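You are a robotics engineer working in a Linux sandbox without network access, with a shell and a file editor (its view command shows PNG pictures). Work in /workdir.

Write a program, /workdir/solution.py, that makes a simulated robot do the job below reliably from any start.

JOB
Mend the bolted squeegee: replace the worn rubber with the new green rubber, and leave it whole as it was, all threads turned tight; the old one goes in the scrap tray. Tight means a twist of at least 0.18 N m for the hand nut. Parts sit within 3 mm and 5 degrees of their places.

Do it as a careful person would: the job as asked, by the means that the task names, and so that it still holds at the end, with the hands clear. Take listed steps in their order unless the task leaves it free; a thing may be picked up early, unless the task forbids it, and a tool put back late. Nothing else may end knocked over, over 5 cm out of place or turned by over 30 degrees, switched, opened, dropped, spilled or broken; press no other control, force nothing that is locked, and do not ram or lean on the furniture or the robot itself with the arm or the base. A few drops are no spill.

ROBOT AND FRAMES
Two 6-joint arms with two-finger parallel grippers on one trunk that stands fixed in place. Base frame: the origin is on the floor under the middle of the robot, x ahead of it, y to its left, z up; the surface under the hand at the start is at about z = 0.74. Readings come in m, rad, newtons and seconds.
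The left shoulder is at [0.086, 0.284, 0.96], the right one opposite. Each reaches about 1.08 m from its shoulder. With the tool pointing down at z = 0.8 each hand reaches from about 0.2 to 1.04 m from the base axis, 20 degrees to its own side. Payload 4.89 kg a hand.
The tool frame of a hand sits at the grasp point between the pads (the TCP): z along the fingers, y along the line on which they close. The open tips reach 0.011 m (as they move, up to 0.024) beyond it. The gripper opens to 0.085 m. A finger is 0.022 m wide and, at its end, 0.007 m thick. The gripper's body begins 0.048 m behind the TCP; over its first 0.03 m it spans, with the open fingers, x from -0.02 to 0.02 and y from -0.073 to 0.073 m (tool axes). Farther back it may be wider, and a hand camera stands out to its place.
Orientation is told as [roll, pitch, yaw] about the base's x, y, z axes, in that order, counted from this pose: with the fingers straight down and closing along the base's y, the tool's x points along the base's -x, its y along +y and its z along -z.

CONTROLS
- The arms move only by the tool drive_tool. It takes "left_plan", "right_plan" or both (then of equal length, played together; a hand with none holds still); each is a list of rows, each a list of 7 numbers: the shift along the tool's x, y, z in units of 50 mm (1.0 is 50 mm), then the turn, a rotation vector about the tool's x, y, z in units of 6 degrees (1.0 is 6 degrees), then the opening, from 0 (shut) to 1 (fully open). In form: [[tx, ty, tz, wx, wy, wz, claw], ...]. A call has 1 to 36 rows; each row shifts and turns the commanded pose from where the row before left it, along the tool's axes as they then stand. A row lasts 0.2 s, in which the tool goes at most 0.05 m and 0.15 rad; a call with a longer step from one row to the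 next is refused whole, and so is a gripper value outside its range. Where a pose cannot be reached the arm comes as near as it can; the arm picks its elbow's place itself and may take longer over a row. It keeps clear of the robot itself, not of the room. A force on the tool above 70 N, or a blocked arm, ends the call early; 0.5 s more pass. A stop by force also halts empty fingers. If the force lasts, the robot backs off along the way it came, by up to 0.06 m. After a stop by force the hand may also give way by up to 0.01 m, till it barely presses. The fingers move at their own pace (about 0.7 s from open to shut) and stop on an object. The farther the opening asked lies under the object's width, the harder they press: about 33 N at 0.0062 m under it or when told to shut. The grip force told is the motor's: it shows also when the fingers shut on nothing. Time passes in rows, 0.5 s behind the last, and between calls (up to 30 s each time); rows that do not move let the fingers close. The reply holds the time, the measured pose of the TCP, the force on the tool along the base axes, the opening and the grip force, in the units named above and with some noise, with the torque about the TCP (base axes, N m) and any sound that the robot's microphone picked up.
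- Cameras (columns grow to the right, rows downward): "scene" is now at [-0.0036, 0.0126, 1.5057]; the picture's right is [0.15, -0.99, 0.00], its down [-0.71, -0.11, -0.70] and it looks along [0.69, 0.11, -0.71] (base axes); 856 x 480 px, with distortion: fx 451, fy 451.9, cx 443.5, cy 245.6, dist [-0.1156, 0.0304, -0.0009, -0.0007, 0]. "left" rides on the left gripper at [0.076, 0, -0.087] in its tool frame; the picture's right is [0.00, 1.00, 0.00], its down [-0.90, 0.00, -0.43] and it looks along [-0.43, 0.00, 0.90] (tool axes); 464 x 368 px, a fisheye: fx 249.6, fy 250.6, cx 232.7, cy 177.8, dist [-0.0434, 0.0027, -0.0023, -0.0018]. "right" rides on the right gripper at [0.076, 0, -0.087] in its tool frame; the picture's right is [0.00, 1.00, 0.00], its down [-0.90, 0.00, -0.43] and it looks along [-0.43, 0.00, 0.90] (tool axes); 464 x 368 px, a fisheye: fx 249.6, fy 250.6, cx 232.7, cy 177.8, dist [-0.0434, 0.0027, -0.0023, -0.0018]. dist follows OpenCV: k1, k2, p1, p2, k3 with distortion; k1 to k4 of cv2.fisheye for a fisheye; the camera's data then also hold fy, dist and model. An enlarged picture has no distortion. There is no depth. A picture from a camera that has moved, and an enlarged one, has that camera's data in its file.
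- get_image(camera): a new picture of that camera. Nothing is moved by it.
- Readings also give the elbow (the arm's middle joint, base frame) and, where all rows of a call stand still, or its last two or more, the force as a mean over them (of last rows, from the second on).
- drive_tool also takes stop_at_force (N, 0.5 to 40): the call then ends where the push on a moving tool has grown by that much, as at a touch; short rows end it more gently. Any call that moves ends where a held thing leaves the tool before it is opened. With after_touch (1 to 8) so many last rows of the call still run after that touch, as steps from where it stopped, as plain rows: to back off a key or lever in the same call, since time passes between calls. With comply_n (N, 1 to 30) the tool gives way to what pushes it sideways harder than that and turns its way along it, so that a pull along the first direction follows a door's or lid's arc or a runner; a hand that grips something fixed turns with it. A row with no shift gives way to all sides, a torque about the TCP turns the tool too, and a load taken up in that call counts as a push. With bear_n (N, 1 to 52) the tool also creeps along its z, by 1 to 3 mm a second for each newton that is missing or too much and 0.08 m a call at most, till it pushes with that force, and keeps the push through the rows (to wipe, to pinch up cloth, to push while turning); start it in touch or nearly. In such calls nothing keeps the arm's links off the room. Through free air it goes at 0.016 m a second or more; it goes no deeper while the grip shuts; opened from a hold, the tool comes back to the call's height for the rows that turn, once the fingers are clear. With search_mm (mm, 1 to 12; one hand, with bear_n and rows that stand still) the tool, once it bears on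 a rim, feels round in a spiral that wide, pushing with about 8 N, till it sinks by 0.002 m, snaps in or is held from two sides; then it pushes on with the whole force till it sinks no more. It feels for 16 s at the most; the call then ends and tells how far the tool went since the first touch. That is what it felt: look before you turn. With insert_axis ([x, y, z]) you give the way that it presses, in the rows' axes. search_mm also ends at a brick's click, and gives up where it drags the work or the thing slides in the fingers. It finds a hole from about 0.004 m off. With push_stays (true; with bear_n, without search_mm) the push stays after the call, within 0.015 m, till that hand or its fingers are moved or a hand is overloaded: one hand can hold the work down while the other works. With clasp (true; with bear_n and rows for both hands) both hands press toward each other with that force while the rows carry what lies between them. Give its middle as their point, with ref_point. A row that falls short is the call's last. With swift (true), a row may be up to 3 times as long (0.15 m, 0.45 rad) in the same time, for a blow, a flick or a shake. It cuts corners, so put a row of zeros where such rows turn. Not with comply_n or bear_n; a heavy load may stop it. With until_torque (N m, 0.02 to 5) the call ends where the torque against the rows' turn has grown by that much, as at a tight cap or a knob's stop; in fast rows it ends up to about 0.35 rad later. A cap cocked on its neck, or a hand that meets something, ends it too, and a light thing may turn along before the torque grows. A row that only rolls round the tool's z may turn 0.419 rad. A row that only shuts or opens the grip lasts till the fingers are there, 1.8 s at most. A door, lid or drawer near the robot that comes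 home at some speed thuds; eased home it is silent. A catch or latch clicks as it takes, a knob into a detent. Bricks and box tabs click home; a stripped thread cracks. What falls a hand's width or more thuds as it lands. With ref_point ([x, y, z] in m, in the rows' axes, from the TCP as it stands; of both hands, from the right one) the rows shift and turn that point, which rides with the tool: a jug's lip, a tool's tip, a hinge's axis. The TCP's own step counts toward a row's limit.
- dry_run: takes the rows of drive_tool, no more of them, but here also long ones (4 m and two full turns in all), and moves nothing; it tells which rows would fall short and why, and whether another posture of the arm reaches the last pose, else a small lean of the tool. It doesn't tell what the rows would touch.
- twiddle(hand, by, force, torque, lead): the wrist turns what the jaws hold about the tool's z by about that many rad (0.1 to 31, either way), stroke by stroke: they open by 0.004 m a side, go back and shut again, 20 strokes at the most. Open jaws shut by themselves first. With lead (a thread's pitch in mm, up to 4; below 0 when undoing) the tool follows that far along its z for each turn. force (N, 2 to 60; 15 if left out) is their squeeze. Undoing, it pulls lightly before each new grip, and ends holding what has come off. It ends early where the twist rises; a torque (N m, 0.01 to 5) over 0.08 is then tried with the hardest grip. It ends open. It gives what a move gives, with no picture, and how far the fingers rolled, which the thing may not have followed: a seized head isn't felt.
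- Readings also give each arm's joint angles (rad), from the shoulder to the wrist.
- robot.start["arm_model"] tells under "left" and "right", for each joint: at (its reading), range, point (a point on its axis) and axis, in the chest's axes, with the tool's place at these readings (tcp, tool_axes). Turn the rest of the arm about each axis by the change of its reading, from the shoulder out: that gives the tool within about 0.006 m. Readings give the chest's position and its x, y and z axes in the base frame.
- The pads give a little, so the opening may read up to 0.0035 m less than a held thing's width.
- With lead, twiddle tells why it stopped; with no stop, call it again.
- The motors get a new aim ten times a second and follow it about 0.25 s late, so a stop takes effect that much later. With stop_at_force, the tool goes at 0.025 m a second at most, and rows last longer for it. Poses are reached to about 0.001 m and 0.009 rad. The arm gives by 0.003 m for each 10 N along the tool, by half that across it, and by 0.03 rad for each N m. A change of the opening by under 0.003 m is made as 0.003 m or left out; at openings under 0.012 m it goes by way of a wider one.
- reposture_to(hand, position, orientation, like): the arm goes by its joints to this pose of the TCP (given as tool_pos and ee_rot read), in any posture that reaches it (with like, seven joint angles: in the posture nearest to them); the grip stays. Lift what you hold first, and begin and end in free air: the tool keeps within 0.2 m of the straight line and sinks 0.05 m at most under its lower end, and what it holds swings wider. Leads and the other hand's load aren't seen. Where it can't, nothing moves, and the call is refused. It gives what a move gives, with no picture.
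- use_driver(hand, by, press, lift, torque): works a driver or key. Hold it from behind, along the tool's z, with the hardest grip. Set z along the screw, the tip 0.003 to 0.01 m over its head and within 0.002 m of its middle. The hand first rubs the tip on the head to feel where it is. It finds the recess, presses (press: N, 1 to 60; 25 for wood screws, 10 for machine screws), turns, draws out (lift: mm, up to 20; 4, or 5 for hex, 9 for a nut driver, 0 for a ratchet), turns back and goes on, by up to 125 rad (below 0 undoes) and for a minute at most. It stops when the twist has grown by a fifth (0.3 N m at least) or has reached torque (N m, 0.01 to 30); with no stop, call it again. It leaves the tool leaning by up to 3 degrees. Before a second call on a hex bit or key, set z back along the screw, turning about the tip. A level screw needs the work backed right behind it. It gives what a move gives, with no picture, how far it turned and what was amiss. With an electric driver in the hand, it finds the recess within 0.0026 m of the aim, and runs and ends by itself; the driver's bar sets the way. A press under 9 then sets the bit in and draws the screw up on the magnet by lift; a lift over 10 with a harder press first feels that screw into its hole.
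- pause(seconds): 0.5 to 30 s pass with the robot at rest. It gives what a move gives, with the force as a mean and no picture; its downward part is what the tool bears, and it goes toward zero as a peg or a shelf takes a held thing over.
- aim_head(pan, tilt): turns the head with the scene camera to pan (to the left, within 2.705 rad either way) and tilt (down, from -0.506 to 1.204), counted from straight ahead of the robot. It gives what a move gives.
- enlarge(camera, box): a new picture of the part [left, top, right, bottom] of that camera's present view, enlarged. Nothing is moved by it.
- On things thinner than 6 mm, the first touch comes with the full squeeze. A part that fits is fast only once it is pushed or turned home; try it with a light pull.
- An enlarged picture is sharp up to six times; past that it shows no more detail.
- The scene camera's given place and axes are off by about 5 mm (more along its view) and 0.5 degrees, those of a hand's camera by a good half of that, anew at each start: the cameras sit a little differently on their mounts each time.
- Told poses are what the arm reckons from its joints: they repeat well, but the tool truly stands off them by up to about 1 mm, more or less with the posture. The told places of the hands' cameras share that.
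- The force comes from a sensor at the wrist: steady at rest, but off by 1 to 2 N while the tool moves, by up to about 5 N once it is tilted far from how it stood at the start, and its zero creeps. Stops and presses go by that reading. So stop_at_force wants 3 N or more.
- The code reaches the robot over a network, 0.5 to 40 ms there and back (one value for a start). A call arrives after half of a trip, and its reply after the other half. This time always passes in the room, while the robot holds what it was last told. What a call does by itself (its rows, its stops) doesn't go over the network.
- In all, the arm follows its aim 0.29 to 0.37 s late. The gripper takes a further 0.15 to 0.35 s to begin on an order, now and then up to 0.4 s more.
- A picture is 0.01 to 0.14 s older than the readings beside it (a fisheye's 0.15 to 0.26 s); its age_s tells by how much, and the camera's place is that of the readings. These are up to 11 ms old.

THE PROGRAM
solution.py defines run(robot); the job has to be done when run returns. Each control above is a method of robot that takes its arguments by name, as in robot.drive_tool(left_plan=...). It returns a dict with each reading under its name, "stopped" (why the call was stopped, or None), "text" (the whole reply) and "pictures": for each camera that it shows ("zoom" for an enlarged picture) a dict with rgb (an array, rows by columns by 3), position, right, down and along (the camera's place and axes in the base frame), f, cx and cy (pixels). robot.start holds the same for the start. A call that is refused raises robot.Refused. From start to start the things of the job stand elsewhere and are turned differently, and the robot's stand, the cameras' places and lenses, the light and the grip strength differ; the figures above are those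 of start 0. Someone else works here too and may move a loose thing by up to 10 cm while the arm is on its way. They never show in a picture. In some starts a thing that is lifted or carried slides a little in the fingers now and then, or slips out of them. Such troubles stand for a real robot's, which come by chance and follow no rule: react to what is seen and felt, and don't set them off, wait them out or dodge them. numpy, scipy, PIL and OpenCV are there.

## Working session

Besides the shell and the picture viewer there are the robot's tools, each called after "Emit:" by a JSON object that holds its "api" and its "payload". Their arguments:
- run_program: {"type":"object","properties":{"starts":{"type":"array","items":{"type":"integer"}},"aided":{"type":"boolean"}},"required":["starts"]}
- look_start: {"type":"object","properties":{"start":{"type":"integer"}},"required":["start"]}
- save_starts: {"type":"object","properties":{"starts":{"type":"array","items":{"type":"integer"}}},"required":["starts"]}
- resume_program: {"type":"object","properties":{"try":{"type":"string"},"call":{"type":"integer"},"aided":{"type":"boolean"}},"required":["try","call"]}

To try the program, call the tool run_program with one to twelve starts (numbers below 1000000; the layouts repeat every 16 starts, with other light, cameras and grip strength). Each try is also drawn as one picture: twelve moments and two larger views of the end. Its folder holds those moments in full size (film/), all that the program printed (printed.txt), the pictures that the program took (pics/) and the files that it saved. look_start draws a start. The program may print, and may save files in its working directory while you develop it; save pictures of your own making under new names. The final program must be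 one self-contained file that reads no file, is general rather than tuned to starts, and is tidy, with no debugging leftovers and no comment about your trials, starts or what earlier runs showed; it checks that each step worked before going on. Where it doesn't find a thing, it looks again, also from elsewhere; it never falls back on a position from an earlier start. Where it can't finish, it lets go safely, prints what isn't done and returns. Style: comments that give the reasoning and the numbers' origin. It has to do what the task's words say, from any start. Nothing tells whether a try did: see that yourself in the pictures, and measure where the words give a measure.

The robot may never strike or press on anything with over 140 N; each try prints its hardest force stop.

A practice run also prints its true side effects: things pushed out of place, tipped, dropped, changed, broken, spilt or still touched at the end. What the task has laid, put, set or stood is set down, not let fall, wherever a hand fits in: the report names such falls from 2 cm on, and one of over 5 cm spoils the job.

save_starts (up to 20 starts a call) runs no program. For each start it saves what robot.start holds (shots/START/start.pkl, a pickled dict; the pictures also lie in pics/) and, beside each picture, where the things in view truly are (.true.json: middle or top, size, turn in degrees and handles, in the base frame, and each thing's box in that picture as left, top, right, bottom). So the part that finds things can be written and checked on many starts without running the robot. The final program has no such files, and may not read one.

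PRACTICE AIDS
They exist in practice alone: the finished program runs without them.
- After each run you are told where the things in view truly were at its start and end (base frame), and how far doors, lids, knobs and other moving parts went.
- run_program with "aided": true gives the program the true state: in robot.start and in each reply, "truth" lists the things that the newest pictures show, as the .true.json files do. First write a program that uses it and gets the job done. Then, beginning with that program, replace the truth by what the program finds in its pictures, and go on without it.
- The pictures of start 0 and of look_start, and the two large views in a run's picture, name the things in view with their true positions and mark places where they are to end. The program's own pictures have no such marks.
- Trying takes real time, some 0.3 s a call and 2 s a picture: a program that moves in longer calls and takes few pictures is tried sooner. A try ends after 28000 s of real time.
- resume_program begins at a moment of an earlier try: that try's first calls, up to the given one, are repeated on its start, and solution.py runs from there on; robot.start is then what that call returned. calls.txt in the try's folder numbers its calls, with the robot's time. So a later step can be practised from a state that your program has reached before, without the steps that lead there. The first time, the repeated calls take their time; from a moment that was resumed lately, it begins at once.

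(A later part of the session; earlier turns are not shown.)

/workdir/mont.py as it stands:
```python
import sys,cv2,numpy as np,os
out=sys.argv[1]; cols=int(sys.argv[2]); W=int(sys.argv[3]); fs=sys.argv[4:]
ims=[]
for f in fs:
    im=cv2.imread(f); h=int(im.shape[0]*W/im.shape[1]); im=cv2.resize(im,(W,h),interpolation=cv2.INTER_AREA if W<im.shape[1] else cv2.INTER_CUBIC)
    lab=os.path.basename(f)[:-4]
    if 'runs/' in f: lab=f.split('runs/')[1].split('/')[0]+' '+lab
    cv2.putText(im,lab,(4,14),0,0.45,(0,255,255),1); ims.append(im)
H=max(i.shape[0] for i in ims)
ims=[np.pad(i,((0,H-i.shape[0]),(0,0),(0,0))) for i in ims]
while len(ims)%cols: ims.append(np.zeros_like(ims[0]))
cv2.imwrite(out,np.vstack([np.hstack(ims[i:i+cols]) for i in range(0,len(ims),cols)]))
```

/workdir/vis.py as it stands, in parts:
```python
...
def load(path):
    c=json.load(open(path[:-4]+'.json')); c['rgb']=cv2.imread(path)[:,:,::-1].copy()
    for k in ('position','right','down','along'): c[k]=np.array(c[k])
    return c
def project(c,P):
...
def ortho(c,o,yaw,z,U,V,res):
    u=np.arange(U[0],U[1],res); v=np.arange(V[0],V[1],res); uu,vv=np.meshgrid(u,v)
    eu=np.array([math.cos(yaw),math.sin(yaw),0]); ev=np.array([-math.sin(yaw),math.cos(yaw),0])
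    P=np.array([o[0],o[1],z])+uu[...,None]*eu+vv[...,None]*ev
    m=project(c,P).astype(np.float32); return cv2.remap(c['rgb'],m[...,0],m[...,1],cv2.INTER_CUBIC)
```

```bash
cd /workdir; cat body.py; ls runs/014_start0 runs/014_start0/pics; cat runs/014_start0/printed.txt | head -50; cat shots/0/pics/*scene*.true.json 2>/dev/null | head -80; ls shots/0 shots/0/pics
```

```text
def run(robot):
    L=Arm(robot,'left')
    o,eu,ev,y=frame(thing(robot.start,'clamp bar')[0]); yaw=y+math.pi/2
    L.go(at(o,0.85),down(yaw),claw=1)
    for dy in (0,-math.pi/2,math.pi/2,math.pi):
        yaw_to(L,yaw+dy)
        for z in (0.85,0.815):
            L.drive(L.rows(at(o,z),down(yaw+dy))+still(1,3)); d=look(robot); c=d['pictures']['left']
            print(L.p,L.d['left_ee_rot'],c['position'],c['along'])
            robot.enlarge(camera='left',box=[100,0,364,264] if abs(dy)==math.pi/2 else [60,60,404,300])
        L.go(at(o,0.85))
    yaw_to(L,yaw+math.pi/2)
    L.drive(L.rows(at(o,0.80),down(yaw+math.pi/2))+still(1,3)); robot.enlarge(camera='left',box=[182,30,282,130])
    L.go(at(o,0.86))
    # side views
    L.drive(L.rows(at(o+0.16*eu,0.82),down(yaw+math.pi/2,-0.0)))
    R=Rot.from_rotvec(ev*0.7).as_matrix()@L.R
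    L.drive(L.rows(at(o+0.13*eu+0.03*ev,0.81),R)+still(1,3)); look(robot);robot.enlarge(camera='left',box=[130,60,334,264])
runs/014_start0:
calls.txt
film
film.png
pics
printed.txt
solution.py

runs/014_start0/pics:
000_left.json
000_left.png
000_right.json
000_right.png
000_scene.json
000_scene.png
004_left.json
004_left.png
006_zoom.json
006_zoom.png
008_left.json
008_left.png
009_zoom.json
009_zoom.png
014_left.json
014_left.png
015_zoom.json
015_zoom.png
017_left.json
017_left.png
018_zoom.json
018_zoom.png
023_left.json
023_left.png
024_zoom.json
024_zoom.png
026_left.json
026_left.png
027_zoom.json
027_zoom.png
032_left.json
032_left.png
033_zoom.json
033_zoom.png
035_left.json
035_left.png
036_zoom.json
036_zoom.png
041_zoom.json
041_zoom.png
046_left.json
046_left.png
047_zoom.json
047_zoom.png
left go [0.71  0.116 0.85 ] -> [0.7106 0.1166 0.8497] [-0.002, 0.0, -0.78] f [-0.2  0.2 -0.1] t [-0.03 -0.02  0.01] gap 0.0851 None []
[0.7097 0.1156 0.8498] [-0.002, -0.001, -0.789] [0.6561 0.1696 0.9367] [ 0.3031 -0.306  -0.9025]
[0.7095 0.1166 0.8156] [0.004, 0.005, -0.78] [0.6557 0.1691 0.903 ] [ 0.3056 -0.2955 -0.9051]
left go [0.71  0.116 0.85 ] -> [0.7108 0.1155 0.8498] [0.005, 0.003, -0.78] f [-0.2  0.4 -0.4] t [-0.05 -0.02 -0.01] gap 0.0851 None []
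[0.7095 0.1167 0.8496] [0.0, 0.002, -2.358] [0.7637 0.1698 0.9366] [-0.3025 -0.3024 -0.9039]
[0.71   0.1155 0.8152] [0.0, 0.002, -2.358] [0.7639 0.169  0.9022] [-0.3025 -0.3023 -0.9039]
left go [0.71  0.116 0.85 ] -> [0.7099 0.1166 0.8502] [0.001, 0.004, -2.358] f [ 0.5 -0.2 -0.5] t [ 0.02  0.08 -0.01] gap 0.0851 None []
[0.7101 0.1157 0.8504] [-0.002, -0.002, 0.777] [0.6558 0.0618 0.9371] [ 0.3083  0.3032 -0.9017]
[0.7102 0.1165 0.8142] [-0.002, -0.002, 0.786] [0.6562 0.0621 0.901 ] [ 0.3058  0.306  -0.9016]
left go [0.71  0.116 0.85 ] -> [0.7102 0.1156 0.8503] [-0.002, -0.002, 0.786] f [-0.3 -0.1 -0.4] t [ 0.03 -0.05  0.  ] gap 0.0851 None []
[0.7104 0.1156 0.8503] [0.0, -0.002, 2.354] [0.7645 0.061  0.9372] [-0.306   0.3057 -0.9016]
[0.7092 0.1163 0.8145] [0.0, -0.002, 2.354] [0.7638 0.062  0.9013] [-0.3061  0.3056 -0.9016]
left go [0.71  0.116 0.85 ] -> [0.7103 0.1166 0.8503] [-0.002, 0.002, 2.356] f [ 0.1  0.3 -0.7] t [-0.04  0.01  0.01] gap 0.0851 None []
left go [0.71  0.116 0.86 ] -> [0.7105 0.1158 0.8593] [0.002, -0.003, 0.787] f [-0.3  0.3 -0.4] t [-0.04 -0.04  0.  ] gap 0.0851 None []
{"time_s": 0.0, "things": [{"name": "squeegee handle", "centre": [0.73, 0.096, 0.758], "size": [0.22, 0.091, 0.036], "yaw": -135.0, "tilt": 0, "foot_top_z": [0.74, 0.776], "box": [424, 206, 494, 282]}, {"name": "green rubber", "centre": [0.863, 0.429, 0.765], "size": [0.22, 0.05, 0.008], "yaw": -108.0, "tilt": 0, "foot_top_z": [0.761, 0.769], "box": [291, 172, 371, 207]}, {"name": "clamp bar", "centre": [0.71, 0.116, 0.76], "size": [0.22, 0.024, 0.01], "yaw": -135.0, "tilt": 0, "foot_top_z": [0.755, 0.765], "box": [408, 214, 475, 276]}, {"name": "hand nut", "centre": [0.762, 0.169, 0.773], "size": [0.026, 0.026, 0.016], "yaw": -135.0, "tilt": 0, "foot_top_z": [0.765, 0.781], "box":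 [416, 215, 427, 226]}, {"name": "hand nut", "centre": [0.71, 0.116, 0.773], "size": [0.026, 0.026, 0.016], "yaw": -135.0, "tilt": 0, "foot_top_z": [0.765, 0.781], "box": [434, 233, 446, 245]}, {"name": "hand nut", "centre": [0.657, 0.063, 0.773], "size": [0.026, 0.026, 0.016], "yaw": -135.0, "tilt": 0, "foot_top_z": [0.765, 0.781], "box": [455, 252, 467, 264]}, {"name": "worn rubber", "centre": [0.702, 0.124, 0.751], "size": [0.22, 0.05, 0.008], "yaw": -135.0, "tilt": 0, "foot_top_z": [0.747, 0.755], "box": [400, 221, 475, 284]}, {"name": "scrap tray", "top": [0.841, -0.184, 0.744], "size": [0.264, 0.104], "yaw": -84.0}, {"name": "scrap tray", "centre": [0.841, -0.184, 0.755], "size": [0.27, 0.11, 0.03], "yaw": -84.0, "tilt": 0, "foot_top_z": [0.74, 0.77], "box": [512, 198, 627, 240]}, {"name": "folded teal t-shirt", "centre": [0.655, -0.579, 0.792], "size": [0.215, 0.244, 0.021], "yaw": -90.0, "tilt": 0, "foot_top_z": [0.781, 0.802], "box": [699, 244, 812, 336]}, {"name": "folded teal t-shirt", "centre": [0.662, -0.573, 0.771], "size": [0.215, 0.244, 0.021], "yaw": -89.0, "tilt": 0, "foot_top_z": [0.759, 0.783], "box": [692, 250, 801, 341]}, {"name": "folded teal t-shirt", "centre": [0.654, -0.581, 0.75], "size": [0.215, 0.244, 0.021], "yaw": -91.0, "tilt": 0, "foot_top_z": [0.738, 0.762], "box": [692, 263, 800, 350]}, {"name": "spares board", "centre": [0.863, 0.429, 0.75], "size": [0.25, 0.12, 0.021], "yaw": -108.0, "tilt": 0, "foot_top_z": [0.74, 0.761], "box": [280, 168, 383, 223]}]}shots/0:
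pics
start.pkl

shots/0/pics:
000_left.json
000_left.png
000_left.true.json
000_right.json
000_right.png
000_right.true.json
000_scene.json
000_scene.png
000_scene.true.json
```

```bash
cd /workdir; python mont.py tmp/m.png 3 464 runs/014_start0/pics/004_left.png runs/014_start0/pics/006_zoom.png runs/014_start0/pics/017_left.png runs/014_start0/pics/018_zoom.png runs/014_start5/pics/014_left.png runs/014_start5/pics/015_zoom.png; ls runs/007_start0/pics/*.png | xargs -n1 basename | tr '\n' ' '; ls runs/008_start0/pics/*.png | xargs -n1 basename | tr '\n' ' '; cat runs/014_start0/pics/006_zoom.json; cat runs/014_start0/pics/004_left.json
```

```text
000_left.png 000_right.png 000_scene.png 002_left.png 031_left.png 059_left.png 085_left.png 086_zoom.png 089_left.png 091_left.png 093_left.png 094_zoom.png 102_left.png 103_zoom.png 107_left.png 109_left.png 111_left.png 119_left.png 120_zoom.png 122_left.png 123_zoom.png 124_zoom.png 125_zoom.png 126_zoom.png 127_left.png 131_left.png 135_left.png 136_zoom.png 138_left.png 141_left.png 144_left.png 147_left.png 149_left.png 152_left.png 154_left.png 157_left.png 160_left.png 163_left.png 165_left.png 168_left.png 170_left.png 173_left.png 175_left.png 178_left.png 181_left.png 184_left.png 186_left.png 189_left.png {"position": [0.6561, 0.1696, 0.9367], "right": [0.7081, 0.7061, -0.0016], "down": [0.6377, -0.6386, 0.4306], "along": [0.3031, -0.306, -0.9025], "f": 238.2, "cx": 233.3, "cy": 228.0, "age_s": 0.223}{"position": [0.6561, 0.1696, 0.9367], "right": [0.7081, 0.7061, -0.0016], "down": [0.6377, -0.6386, 0.4306], "along": [0.3031, -0.306, -0.9025], "f": 249.6, "cx": 232.7, "cy": 177.8, "fy": 250.6, "dist": [-0.0434, 0.0027, -0.0023, -0.0018], "model": "fisheye", "age_s": 0.226}[ WARN:0@0.066] global loadsave.cpp:275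 findDecoder imread_('runs/014_start5/pics/014_left.png'): can't open/read file: check file path/integrity
Traceback (most recent call last):
  File "/workdir/mont.py", line 5, in <module>
    im=cv2.imread(f); h=int(im.shape[0]*W/im.shape[1]); im=cv2.resize(im,(W,h),interpolation=cv2.INTER_AREA if W<im.shape[1] else cv2.INTER_CUBIC)
                            ^^^^^^^^
AttributeError: 'NoneType' object has no attribute 'shape'
```

View /workdir/tmp/m.png

```text
The path /workdir/tmp/m.png does not exist. Please provide a valid path.
```

View /workdir/start0/pics/000_scene.png

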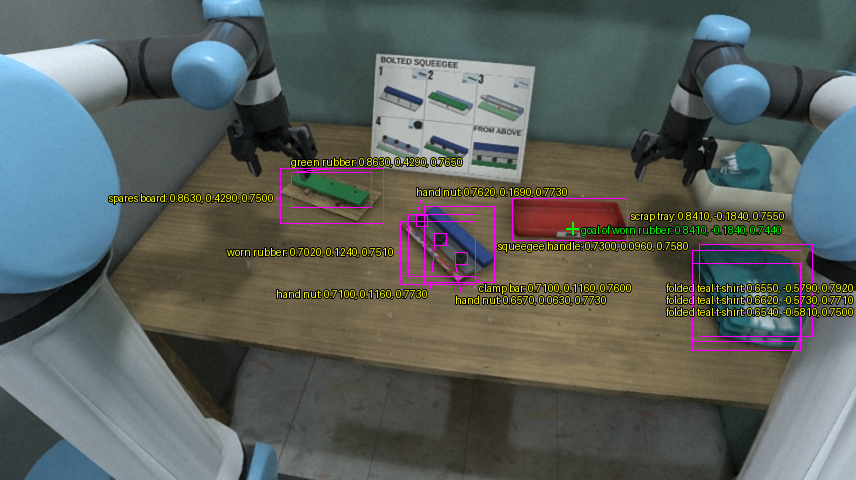

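```bash
cd /workdir; ls runs/014_start5/pics/*.png | xargs -n1 basename | tr '\n' ' '; echo; ls runs/007_start0/pics/*.png | xargs -n1 basename | tr '\n' ' '; echo; python mont.py tmp/m.png 3 464 runs/014_start0/pics/004_left.png runs/014_start0/pics/006_zoom.png runs/014_start0/pics/017_left.png runs/014_start0/pics/018_zoom.png runs/014_start0/pics/023_left.png runs/014_start0/pics/024_zoom.png
```

```text
000_left.png 000_right.png 000_scene.png 004_left.png 005_zoom.png 008_left.png 009_zoom.png 013_left.png 014_zoom.png 017_left.png 018_zoom.png 022_left.png 023_zoom.png 026_left.png 027_zoom.png 031_left.png 032_zoom.png 035_left.png 036_zoom.png 040_zoom.png 045_left.png 046_zoom.png 
000_left.png 000_right.png 000_scene.png 002_left.png 031_left.png 059_left.png 085_left.png 086_zoom.png 089_left.png 091_left.png 093_left.png 094_zoom.png 102_left.png 103_zoom.png 107_left.png 109_left.png 111_left.png 119_left.png 120_zoom.png 122_left.png 123_zoom.png 
```

View /workdir/tmp/m.png

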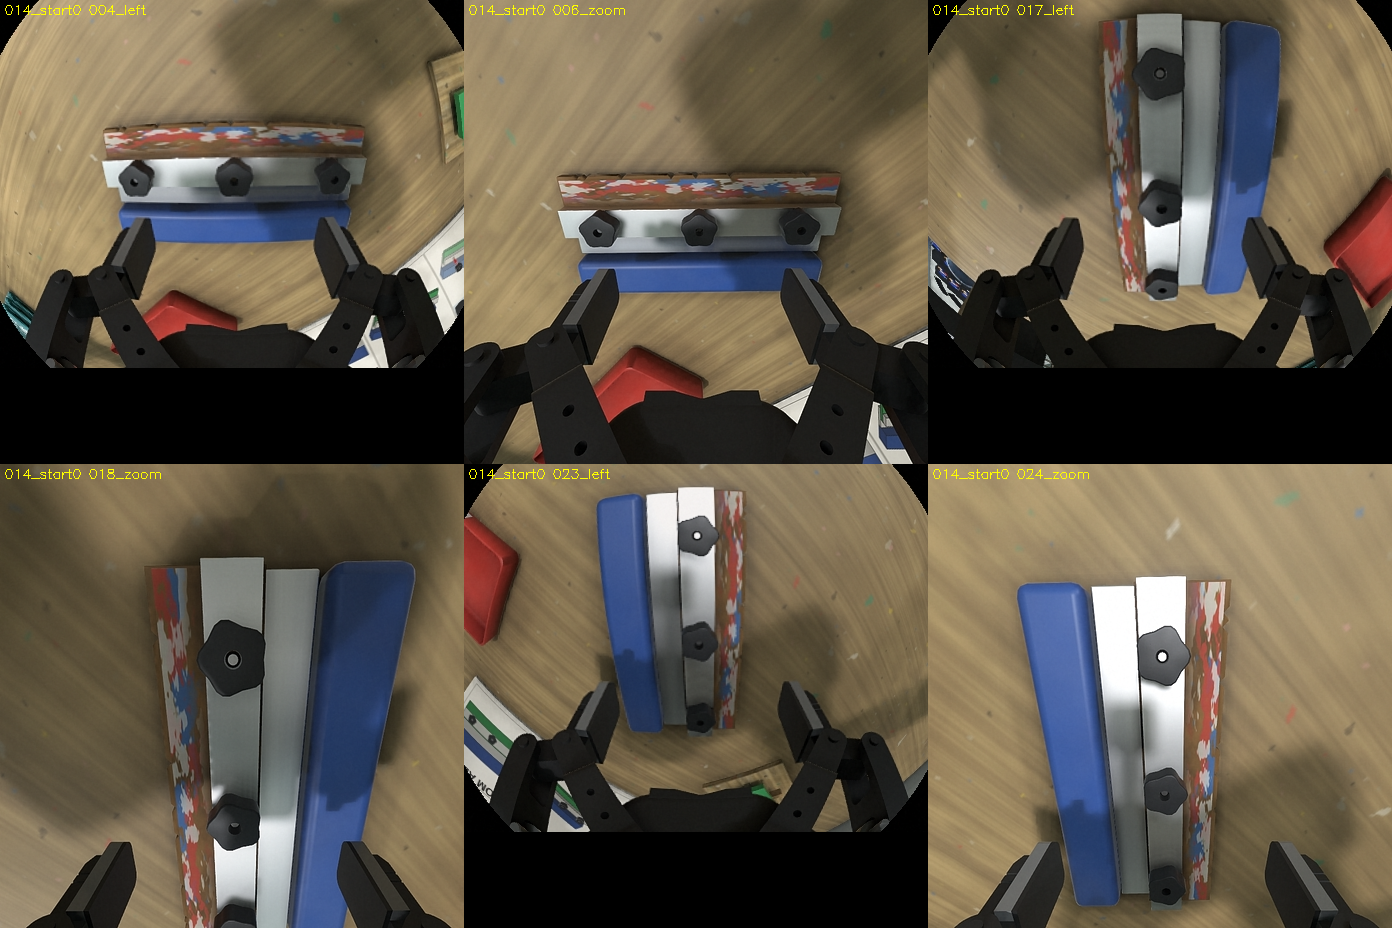

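```bash
cd /workdir; python - <<'E'
import json,glob,numpy as np,cv2,math
from vis import *
S=set()
ims=[]
for s in range(16):
    t=json.load(open(f'shots/{s}/pics/000_scene.true.json'))['things']
    for x in t:
        if x['name'] in('squeegee handle','clamp bar','hand nut','worn rubber','green rubber','scrap tray','spares board'): S.add((x['name'],tuple(x['size'])))
    c=load(f'shots/{s}/pics/000_scene.png')
    im=ortho(c,[1.25,0.85,0],math.pi/2+math.pi,0.75,(0,1.6),(-0.95,0),0.004)
    ims.append(im[::-1,:,::-1])
print(S)
cv2.imwrite('tmp/m.png',np.vstack([np.hstack(ims[i:i+4]) for i in range(0,16,4)]))
E
```

```text
{('scrap tray', (0.264, 0.104)), ('scrap tray', (0.27, 0.11, 0.03)), ('worn rubber', (0.22, 0.05, 0.008)), ('green rubber', (0.22, 0.05, 0.008)), ('clamp bar', (0.22, 0.024, 0.01)), ('squeegee handle', (0.22, 0.091, 0.036)), ('spares board', (0.25, 0.12, 0.021)), ('hand nut', (0.026, 0.026, 0.016))}
```

View /workdir/tmp/m.png

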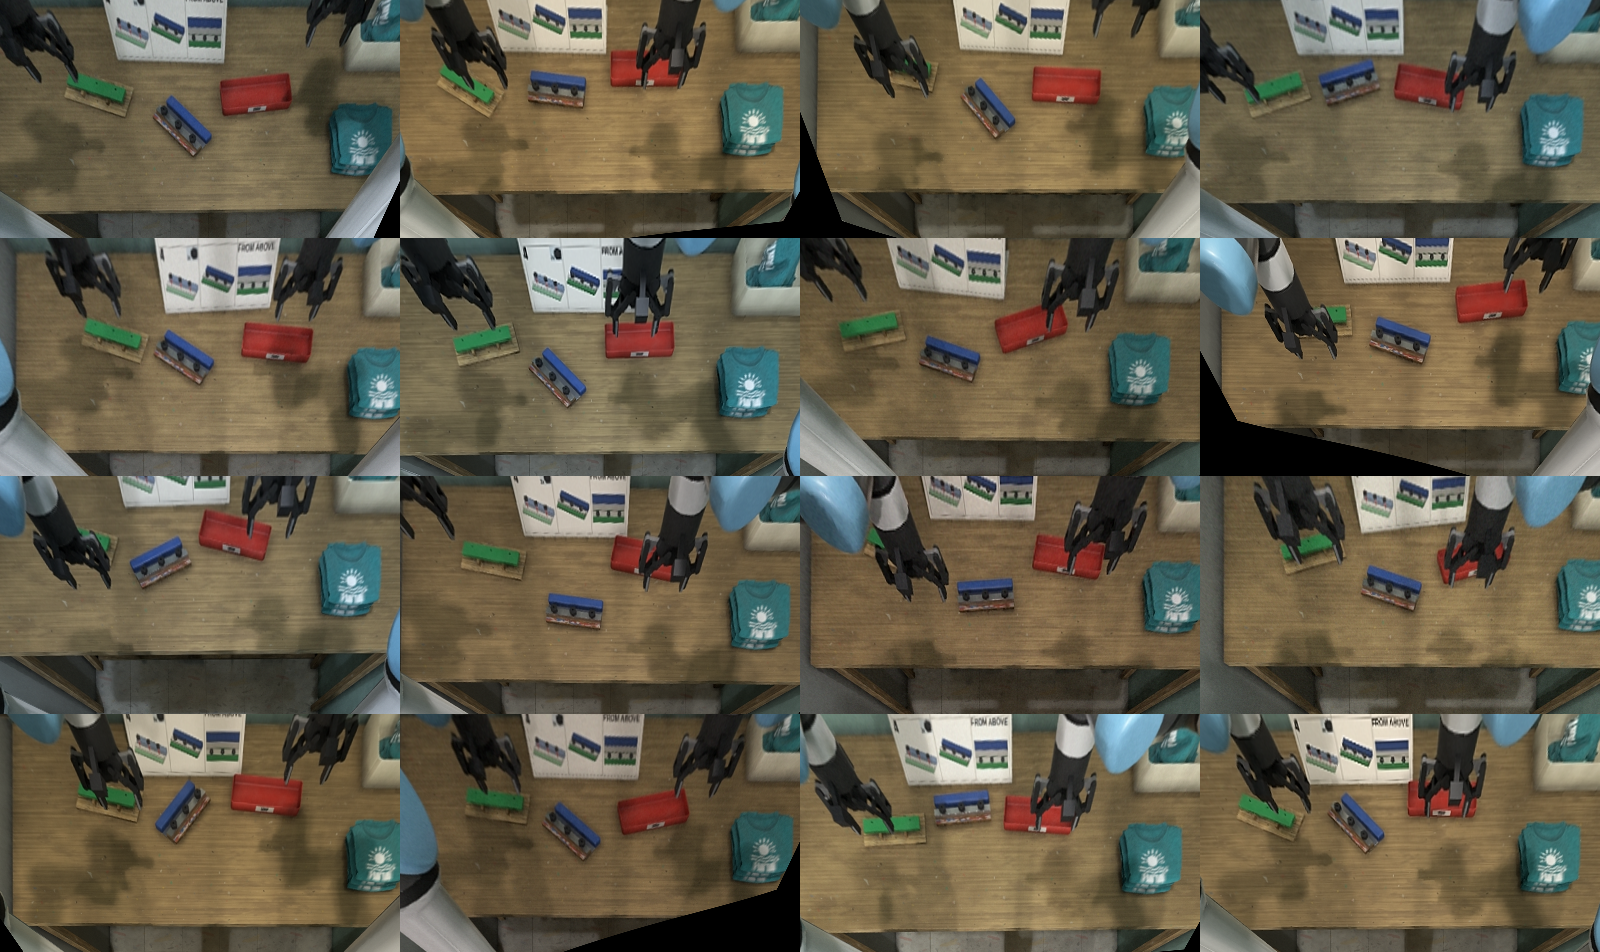

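```bash
cd /workdir; ls runs/010_start0/pics/*.png | xargs -n1 basename | tr '\n' ' '; python mont.py tmp/m.png 3 464 runs/010_start0/pics/177_left.png runs/010_start0/pics/181_zoom.png runs/014_start0/pics/041_zoom.png runs/007_start0/pics/093_left.png runs/007_start0/pics/107_left.png runs/007_start0/pics/122_left.png runs/008_start0/pics/135_left.png runs/008_start0/pics/141_left.png runs/008_start0/pics/125_zoom.png
```

```text
144_left.png 146_left.png 151_left.png 152_left.png 155_left.png 160_left.png 164_left.png 168_left.png 173_left.png 177_left.png 181_zoom.png 183_left.png 214_left.png 
```

View /workdir/tmp/m.png

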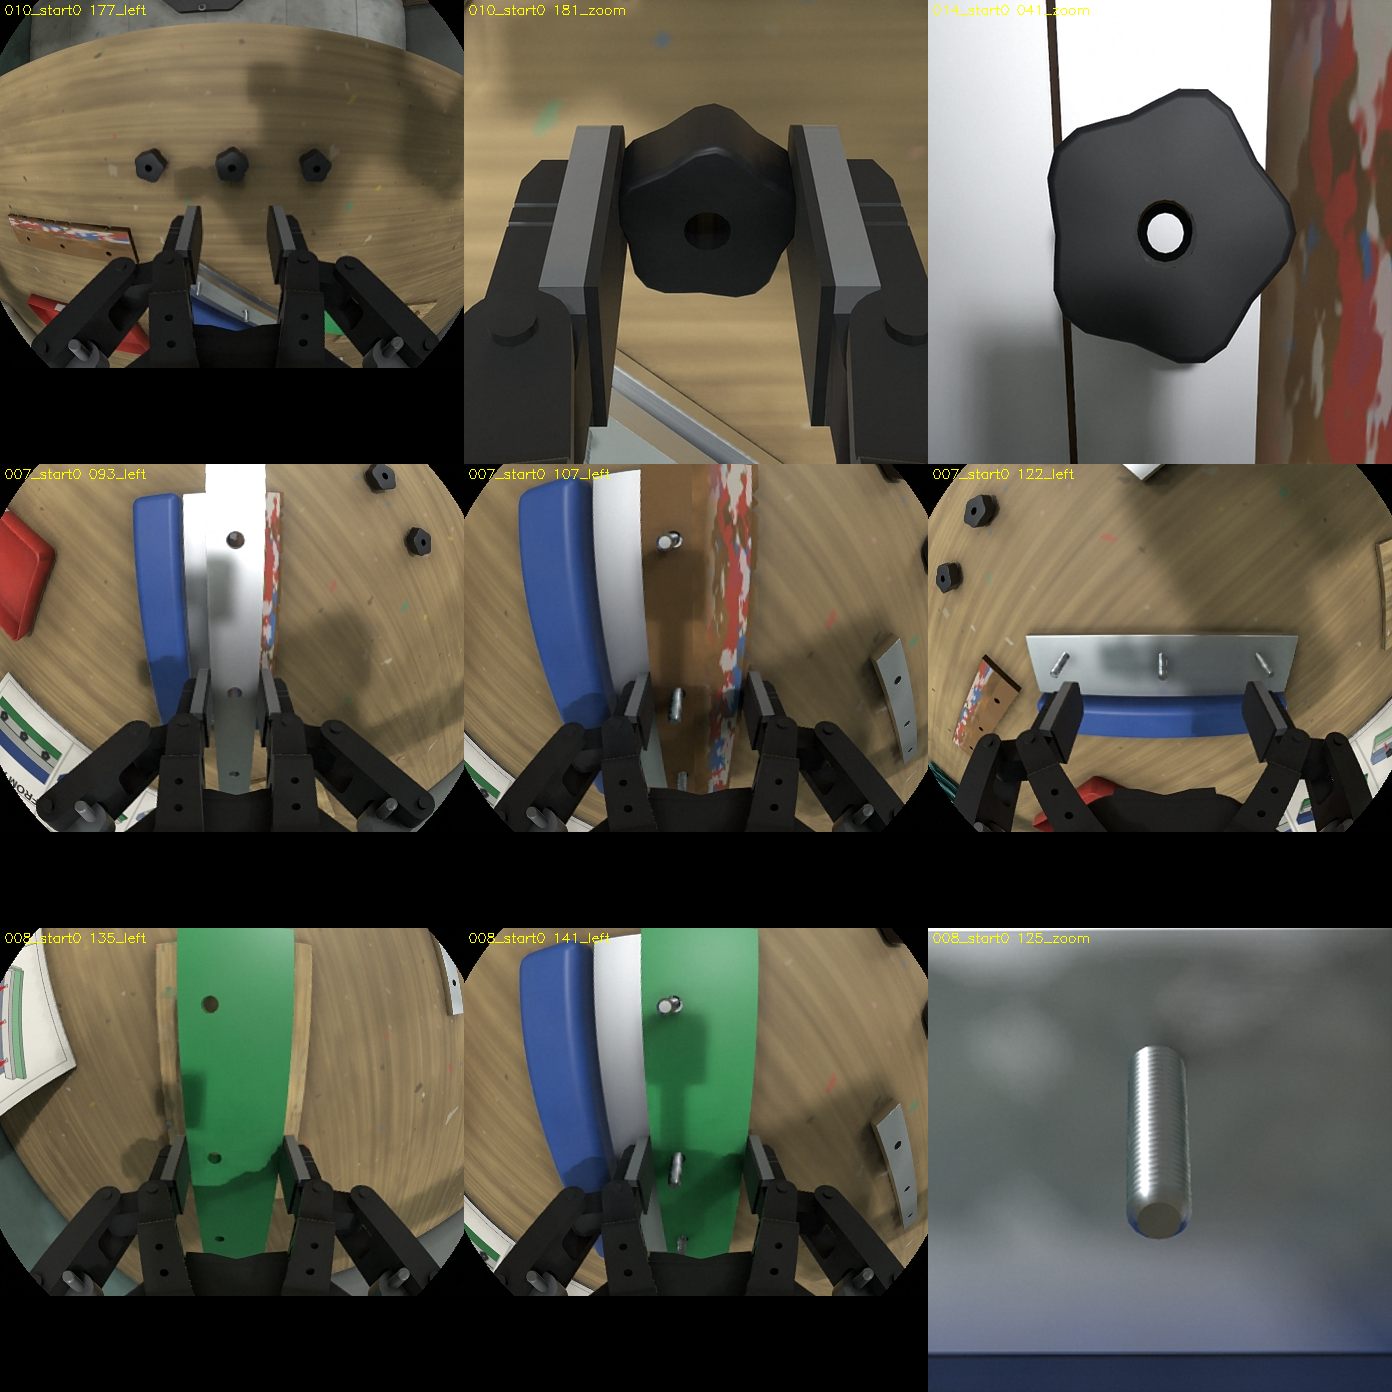

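```bash
cd /workdir; python - <<'E'
import json,glob,numpy as np,cv2,math
from vis import *
# wood chroma per camera and start, and class chroma relative to it
for s in range(0,16):
    out=[]
    for cam in ('scene','left','right'):
        c=load(f'shots/{s}/pics/000_{cam}.png')
        L=np.log(cv2.GaussianBlur(c['rgb'].astype(np.float32),(0,0),0.8)+6)
        a=L[...,0]-L[...,1]; b=L[...,2]-L[...,1]
        g=(a>-0.05)&(a<0.42)&(b>-0.7)&(b<-0.15)&(L[...,1]>3.5)
        wa,wb,wl=np.median(a[g]),np.median(b[g]),np.median(L[...,1][g])
        txt=f'{cam[0]} {wa:.2f} {wb:.2f} {math.exp(wl):.0f}'
        if cam!='right':
            t={x['name']:x for x in json.load(open(f'shots/{s}/pics/000_scene.true.json'))['things'] if 'centre' in x}
            if 'clamp bar' in t:
                y=math.radians(t['clamp bar']['yaw']); o=np.array(t['clamp bar']['centre']); eu=np.array([math.cos(y),math.sin(y),0]); ev=np.array([-math.sin(y),math.cos(y),0])
                for nm,P in (('blue',o+0.055*ev+[0,0,0.008]),('bar',o+0.037*eu+[0,0,0.005])):
                    p=project(c,P).round().astype(int)
                    if 0<=p[0]<a.shape[1] and 0<=p[1]<a.shape[0]: txt+=f' {nm} {a[p[1],p[0]]-wa:.2f},{b[p[1],p[0]]-wb:.2f}'
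        out.append(txt)
    print(s,' | '.join(out))
E
```

```text
0 s 0.10 -0.28 99 blue -0.51,0.84 bar -0.16,0.34 | l 0.13 -0.31 145 blue -0.50,0.82 bar -0.19,0.29 | r 0.08 -0.27 120
1 s 0.17 -0.39 102 blue -0.18,0.50 bar -0.17,0.33 | l 0.13 -0.37 154 blue -0.18,0.50 bar -0.06,0.09 | r 0.18 -0.39 147
2 s 0.15 -0.39 97 blue -0.47,0.83 bar -0.16,0.29 | l 0.16 -0.39 123 blue -0.05,0.08 bar -0.15,0.32 | r 0.12 -0.35 148
3 s 0.08 -0.27 100 blue -0.44,0.80 bar -0.10,0.24 | l 0.10 -0.27 138 blue -0.09,0.30 bar -0.16,0.17 | r 0.07 -0.27 158
4 s 0.13 -0.29 108 blue -0.50,0.84 bar -0.16,0.28 | l 0.13 -0.28 144 blue -0.50,0.78 bar -0.17,0.28 | r 0.10 -0.28 181
5 s 0.08 -0.27 106 blue -0.27,0.62 bar -0.17,0.33 | l 0.10 -0.28 145 blue -0.48,0.77 bar -0.15,0.30 | r 0.07 -0.27 154
6 s 0.15 -0.34 90 blue -0.52,0.85 bar -0.12,0.25 | l 0.20 -0.37 132 blue -0.50,0.82 bar -0.18,0.31 | r 0.15 -0.35 144
7 s 0.17 -0.36 105 blue -0.48,0.81 bar -0.17,0.27 | l 0.23 -0.37 149 blue -0.08,0.09 bar -0.17,0.32 | r 0.16 -0.35 159
8 s 0.10 -0.27 103 blue -0.49,0.84 bar -0.17,0.29 | l 0.11 -0.27 153 blue -0.33,0.69 bar -0.17,0.28 | r 0.12 -0.29 152
9 s 0.16 -0.33 93 blue 0.00,0.01 bar -0.27,0.60 | l 0.12 -0.29 161 blue -0.49,0.81 bar -0.17,0.30 | r 0.15 -0.31 147
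10 s 0.18 -0.33 88 blue -0.27,0.59 bar -0.17,0.31 | l 0.15 -0.32 135 blue -0.44,0.78 bar -0.07,0.14 | r 0.16 -0.32 141
11 s 0.15 -0.34 101 blue -0.50,0.82 bar -0.17,0.28 | l 0.18 -0.36 140 blue -0.50,0.82 bar -0.17,0.29 | r 0.16 -0.34 151
12 s 0.17 -0.40 95 blue -0.48,0.84 bar -0.12,0.26 | l 0.15 -0.40 134 blue -0.49,0.81 bar -0.16,0.28 | r 0.19 -0.40 134
13 s 0.18 -0.36 82 blue -0.41,0.77 bar -0.17,0.28 | l 0.17 -0.34 123 blue -0.49,0.84 bar -0.18,0.28 | r 0.19 -0.38 126
14 s 0.15 -0.35 112 blue -0.08,0.32 bar -0.18,0.36 | l 0.13 -0.30 160 blue -0.30,0.63 bar -0.15,0.28 | r 0.16 -0.33 162
15 s 0.16 -0.36 104 blue -0.41,0.76 bar -0.19,0.31 | l 0.14 -0.35 138 blue -0.47,0.81 bar -0.17,0.28 | r 0.15 -0.35 141
```

```bash
cd /workdir; python - <<'E'
import json,glob,numpy as np,cv2,math
from vis import *
def rel(path,pts):
    c=load(path)
    L=np.log(cv2.GaussianBlur(c['rgb'].astype(np.float32),(0,0),0.8)+6)
    a=L[...,0]-L[...,1]; b=L[...,2]-L[...,1]
    g=(a>-0.0)&(a<0.3)&(b>-0.5)&(b<-0.18)&(L[...,1]>3.5)
    wa,wb,wl=np.median(a[g]),np.median(b[g]),np.median(L[...,1][g])
    print(path[-28:],' | '.join(f'{n} {a[y,x]-wa:.2f},{b[y,x]-wb:.2f},{L[y,x,1]-wl:.2f}' for n,x,y in pts))
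rel('shots/0/pics/000_scene.png',[('green',335,190),('red',560,215),('cap',205,75),('cap2',40,150),('teal',730,290),('wall',600,80),('floor',400,420),('floorsh',500,420),('woodsh',250,300),('leaflet',385,160),('board',300,200)])
rel('runs/007_start0/pics/107_left.png',[('worn',200,40),('wornsh',210,140),('wornsh2',235,200),('woodsh',340,190),('plate',150,40),('plate2',165,170),('finger',100,300),('bar',430,230)])
rel('runs/008_start0/pics/135_left.png',[('green',260,20),('green',250,130),('greensh',190,170),('greensh',250,270),('board',165,60)])
rel('runs/010_start0/pics/177_left.png',[('nut',228,160),('nut',145,158),('nut',320,160),('woodsh',290,140),('woodsh',190,180),('worn',60,245),('worn',110,252),('floor',300,10)])
E
```

```text
shots/0/pics/000_scene.png green -1.06,-0.21,0.11 | red 0.90,0.21,-0.59 | cap -0.52,0.48,0.09 | cap2 -0.52,0.48,0.52 | teal -0.82,0.36,0.03 | wall -0.34,0.25,0.05 | floor -0.12,0.23,-0.19 | floorsh -0.08,0.08,-0.62 | woodsh 0.01,-0.01,0.00 | leaflet -0.13,0.26,0.58 | board 0.03,-0.02,-0.19
007_start0/pics/107_left.png worn 0.10,-0.07,-0.15 | wornsh 0.09,-0.12,-0.62 | wornsh2 0.11,-0.08,-0.26 | woodsh -0.00,0.01,-0.30 | plate -0.16,0.32,0.73 | plate2 -0.17,0.35,0.20 | finger -0.14,0.29,-1.11 | bar -0.19,0.29,0.05
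008_start0/pics/135_left.png green -0.57,0.01,0.35 | green -0.91,-0.16,0.14 | greensh -1.08,-0.26,-0.50 | greensh -1.02,-0.22,-0.38 | board -0.06,-0.01,0.15
010_start0/pics/177_left.png nut -0.16,0.33,-0.67 | nut -0.18,0.32,-0.52 | nut -0.20,0.32,-1.16 | woodsh -0.01,-0.01,-0.37 | woodsh -0.00,-0.00,-0.32 | worn 0.16,-0.11,-0.55 | worn 0.11,-0.04,-0.44 | floor -0.14,0.26,0.14
```

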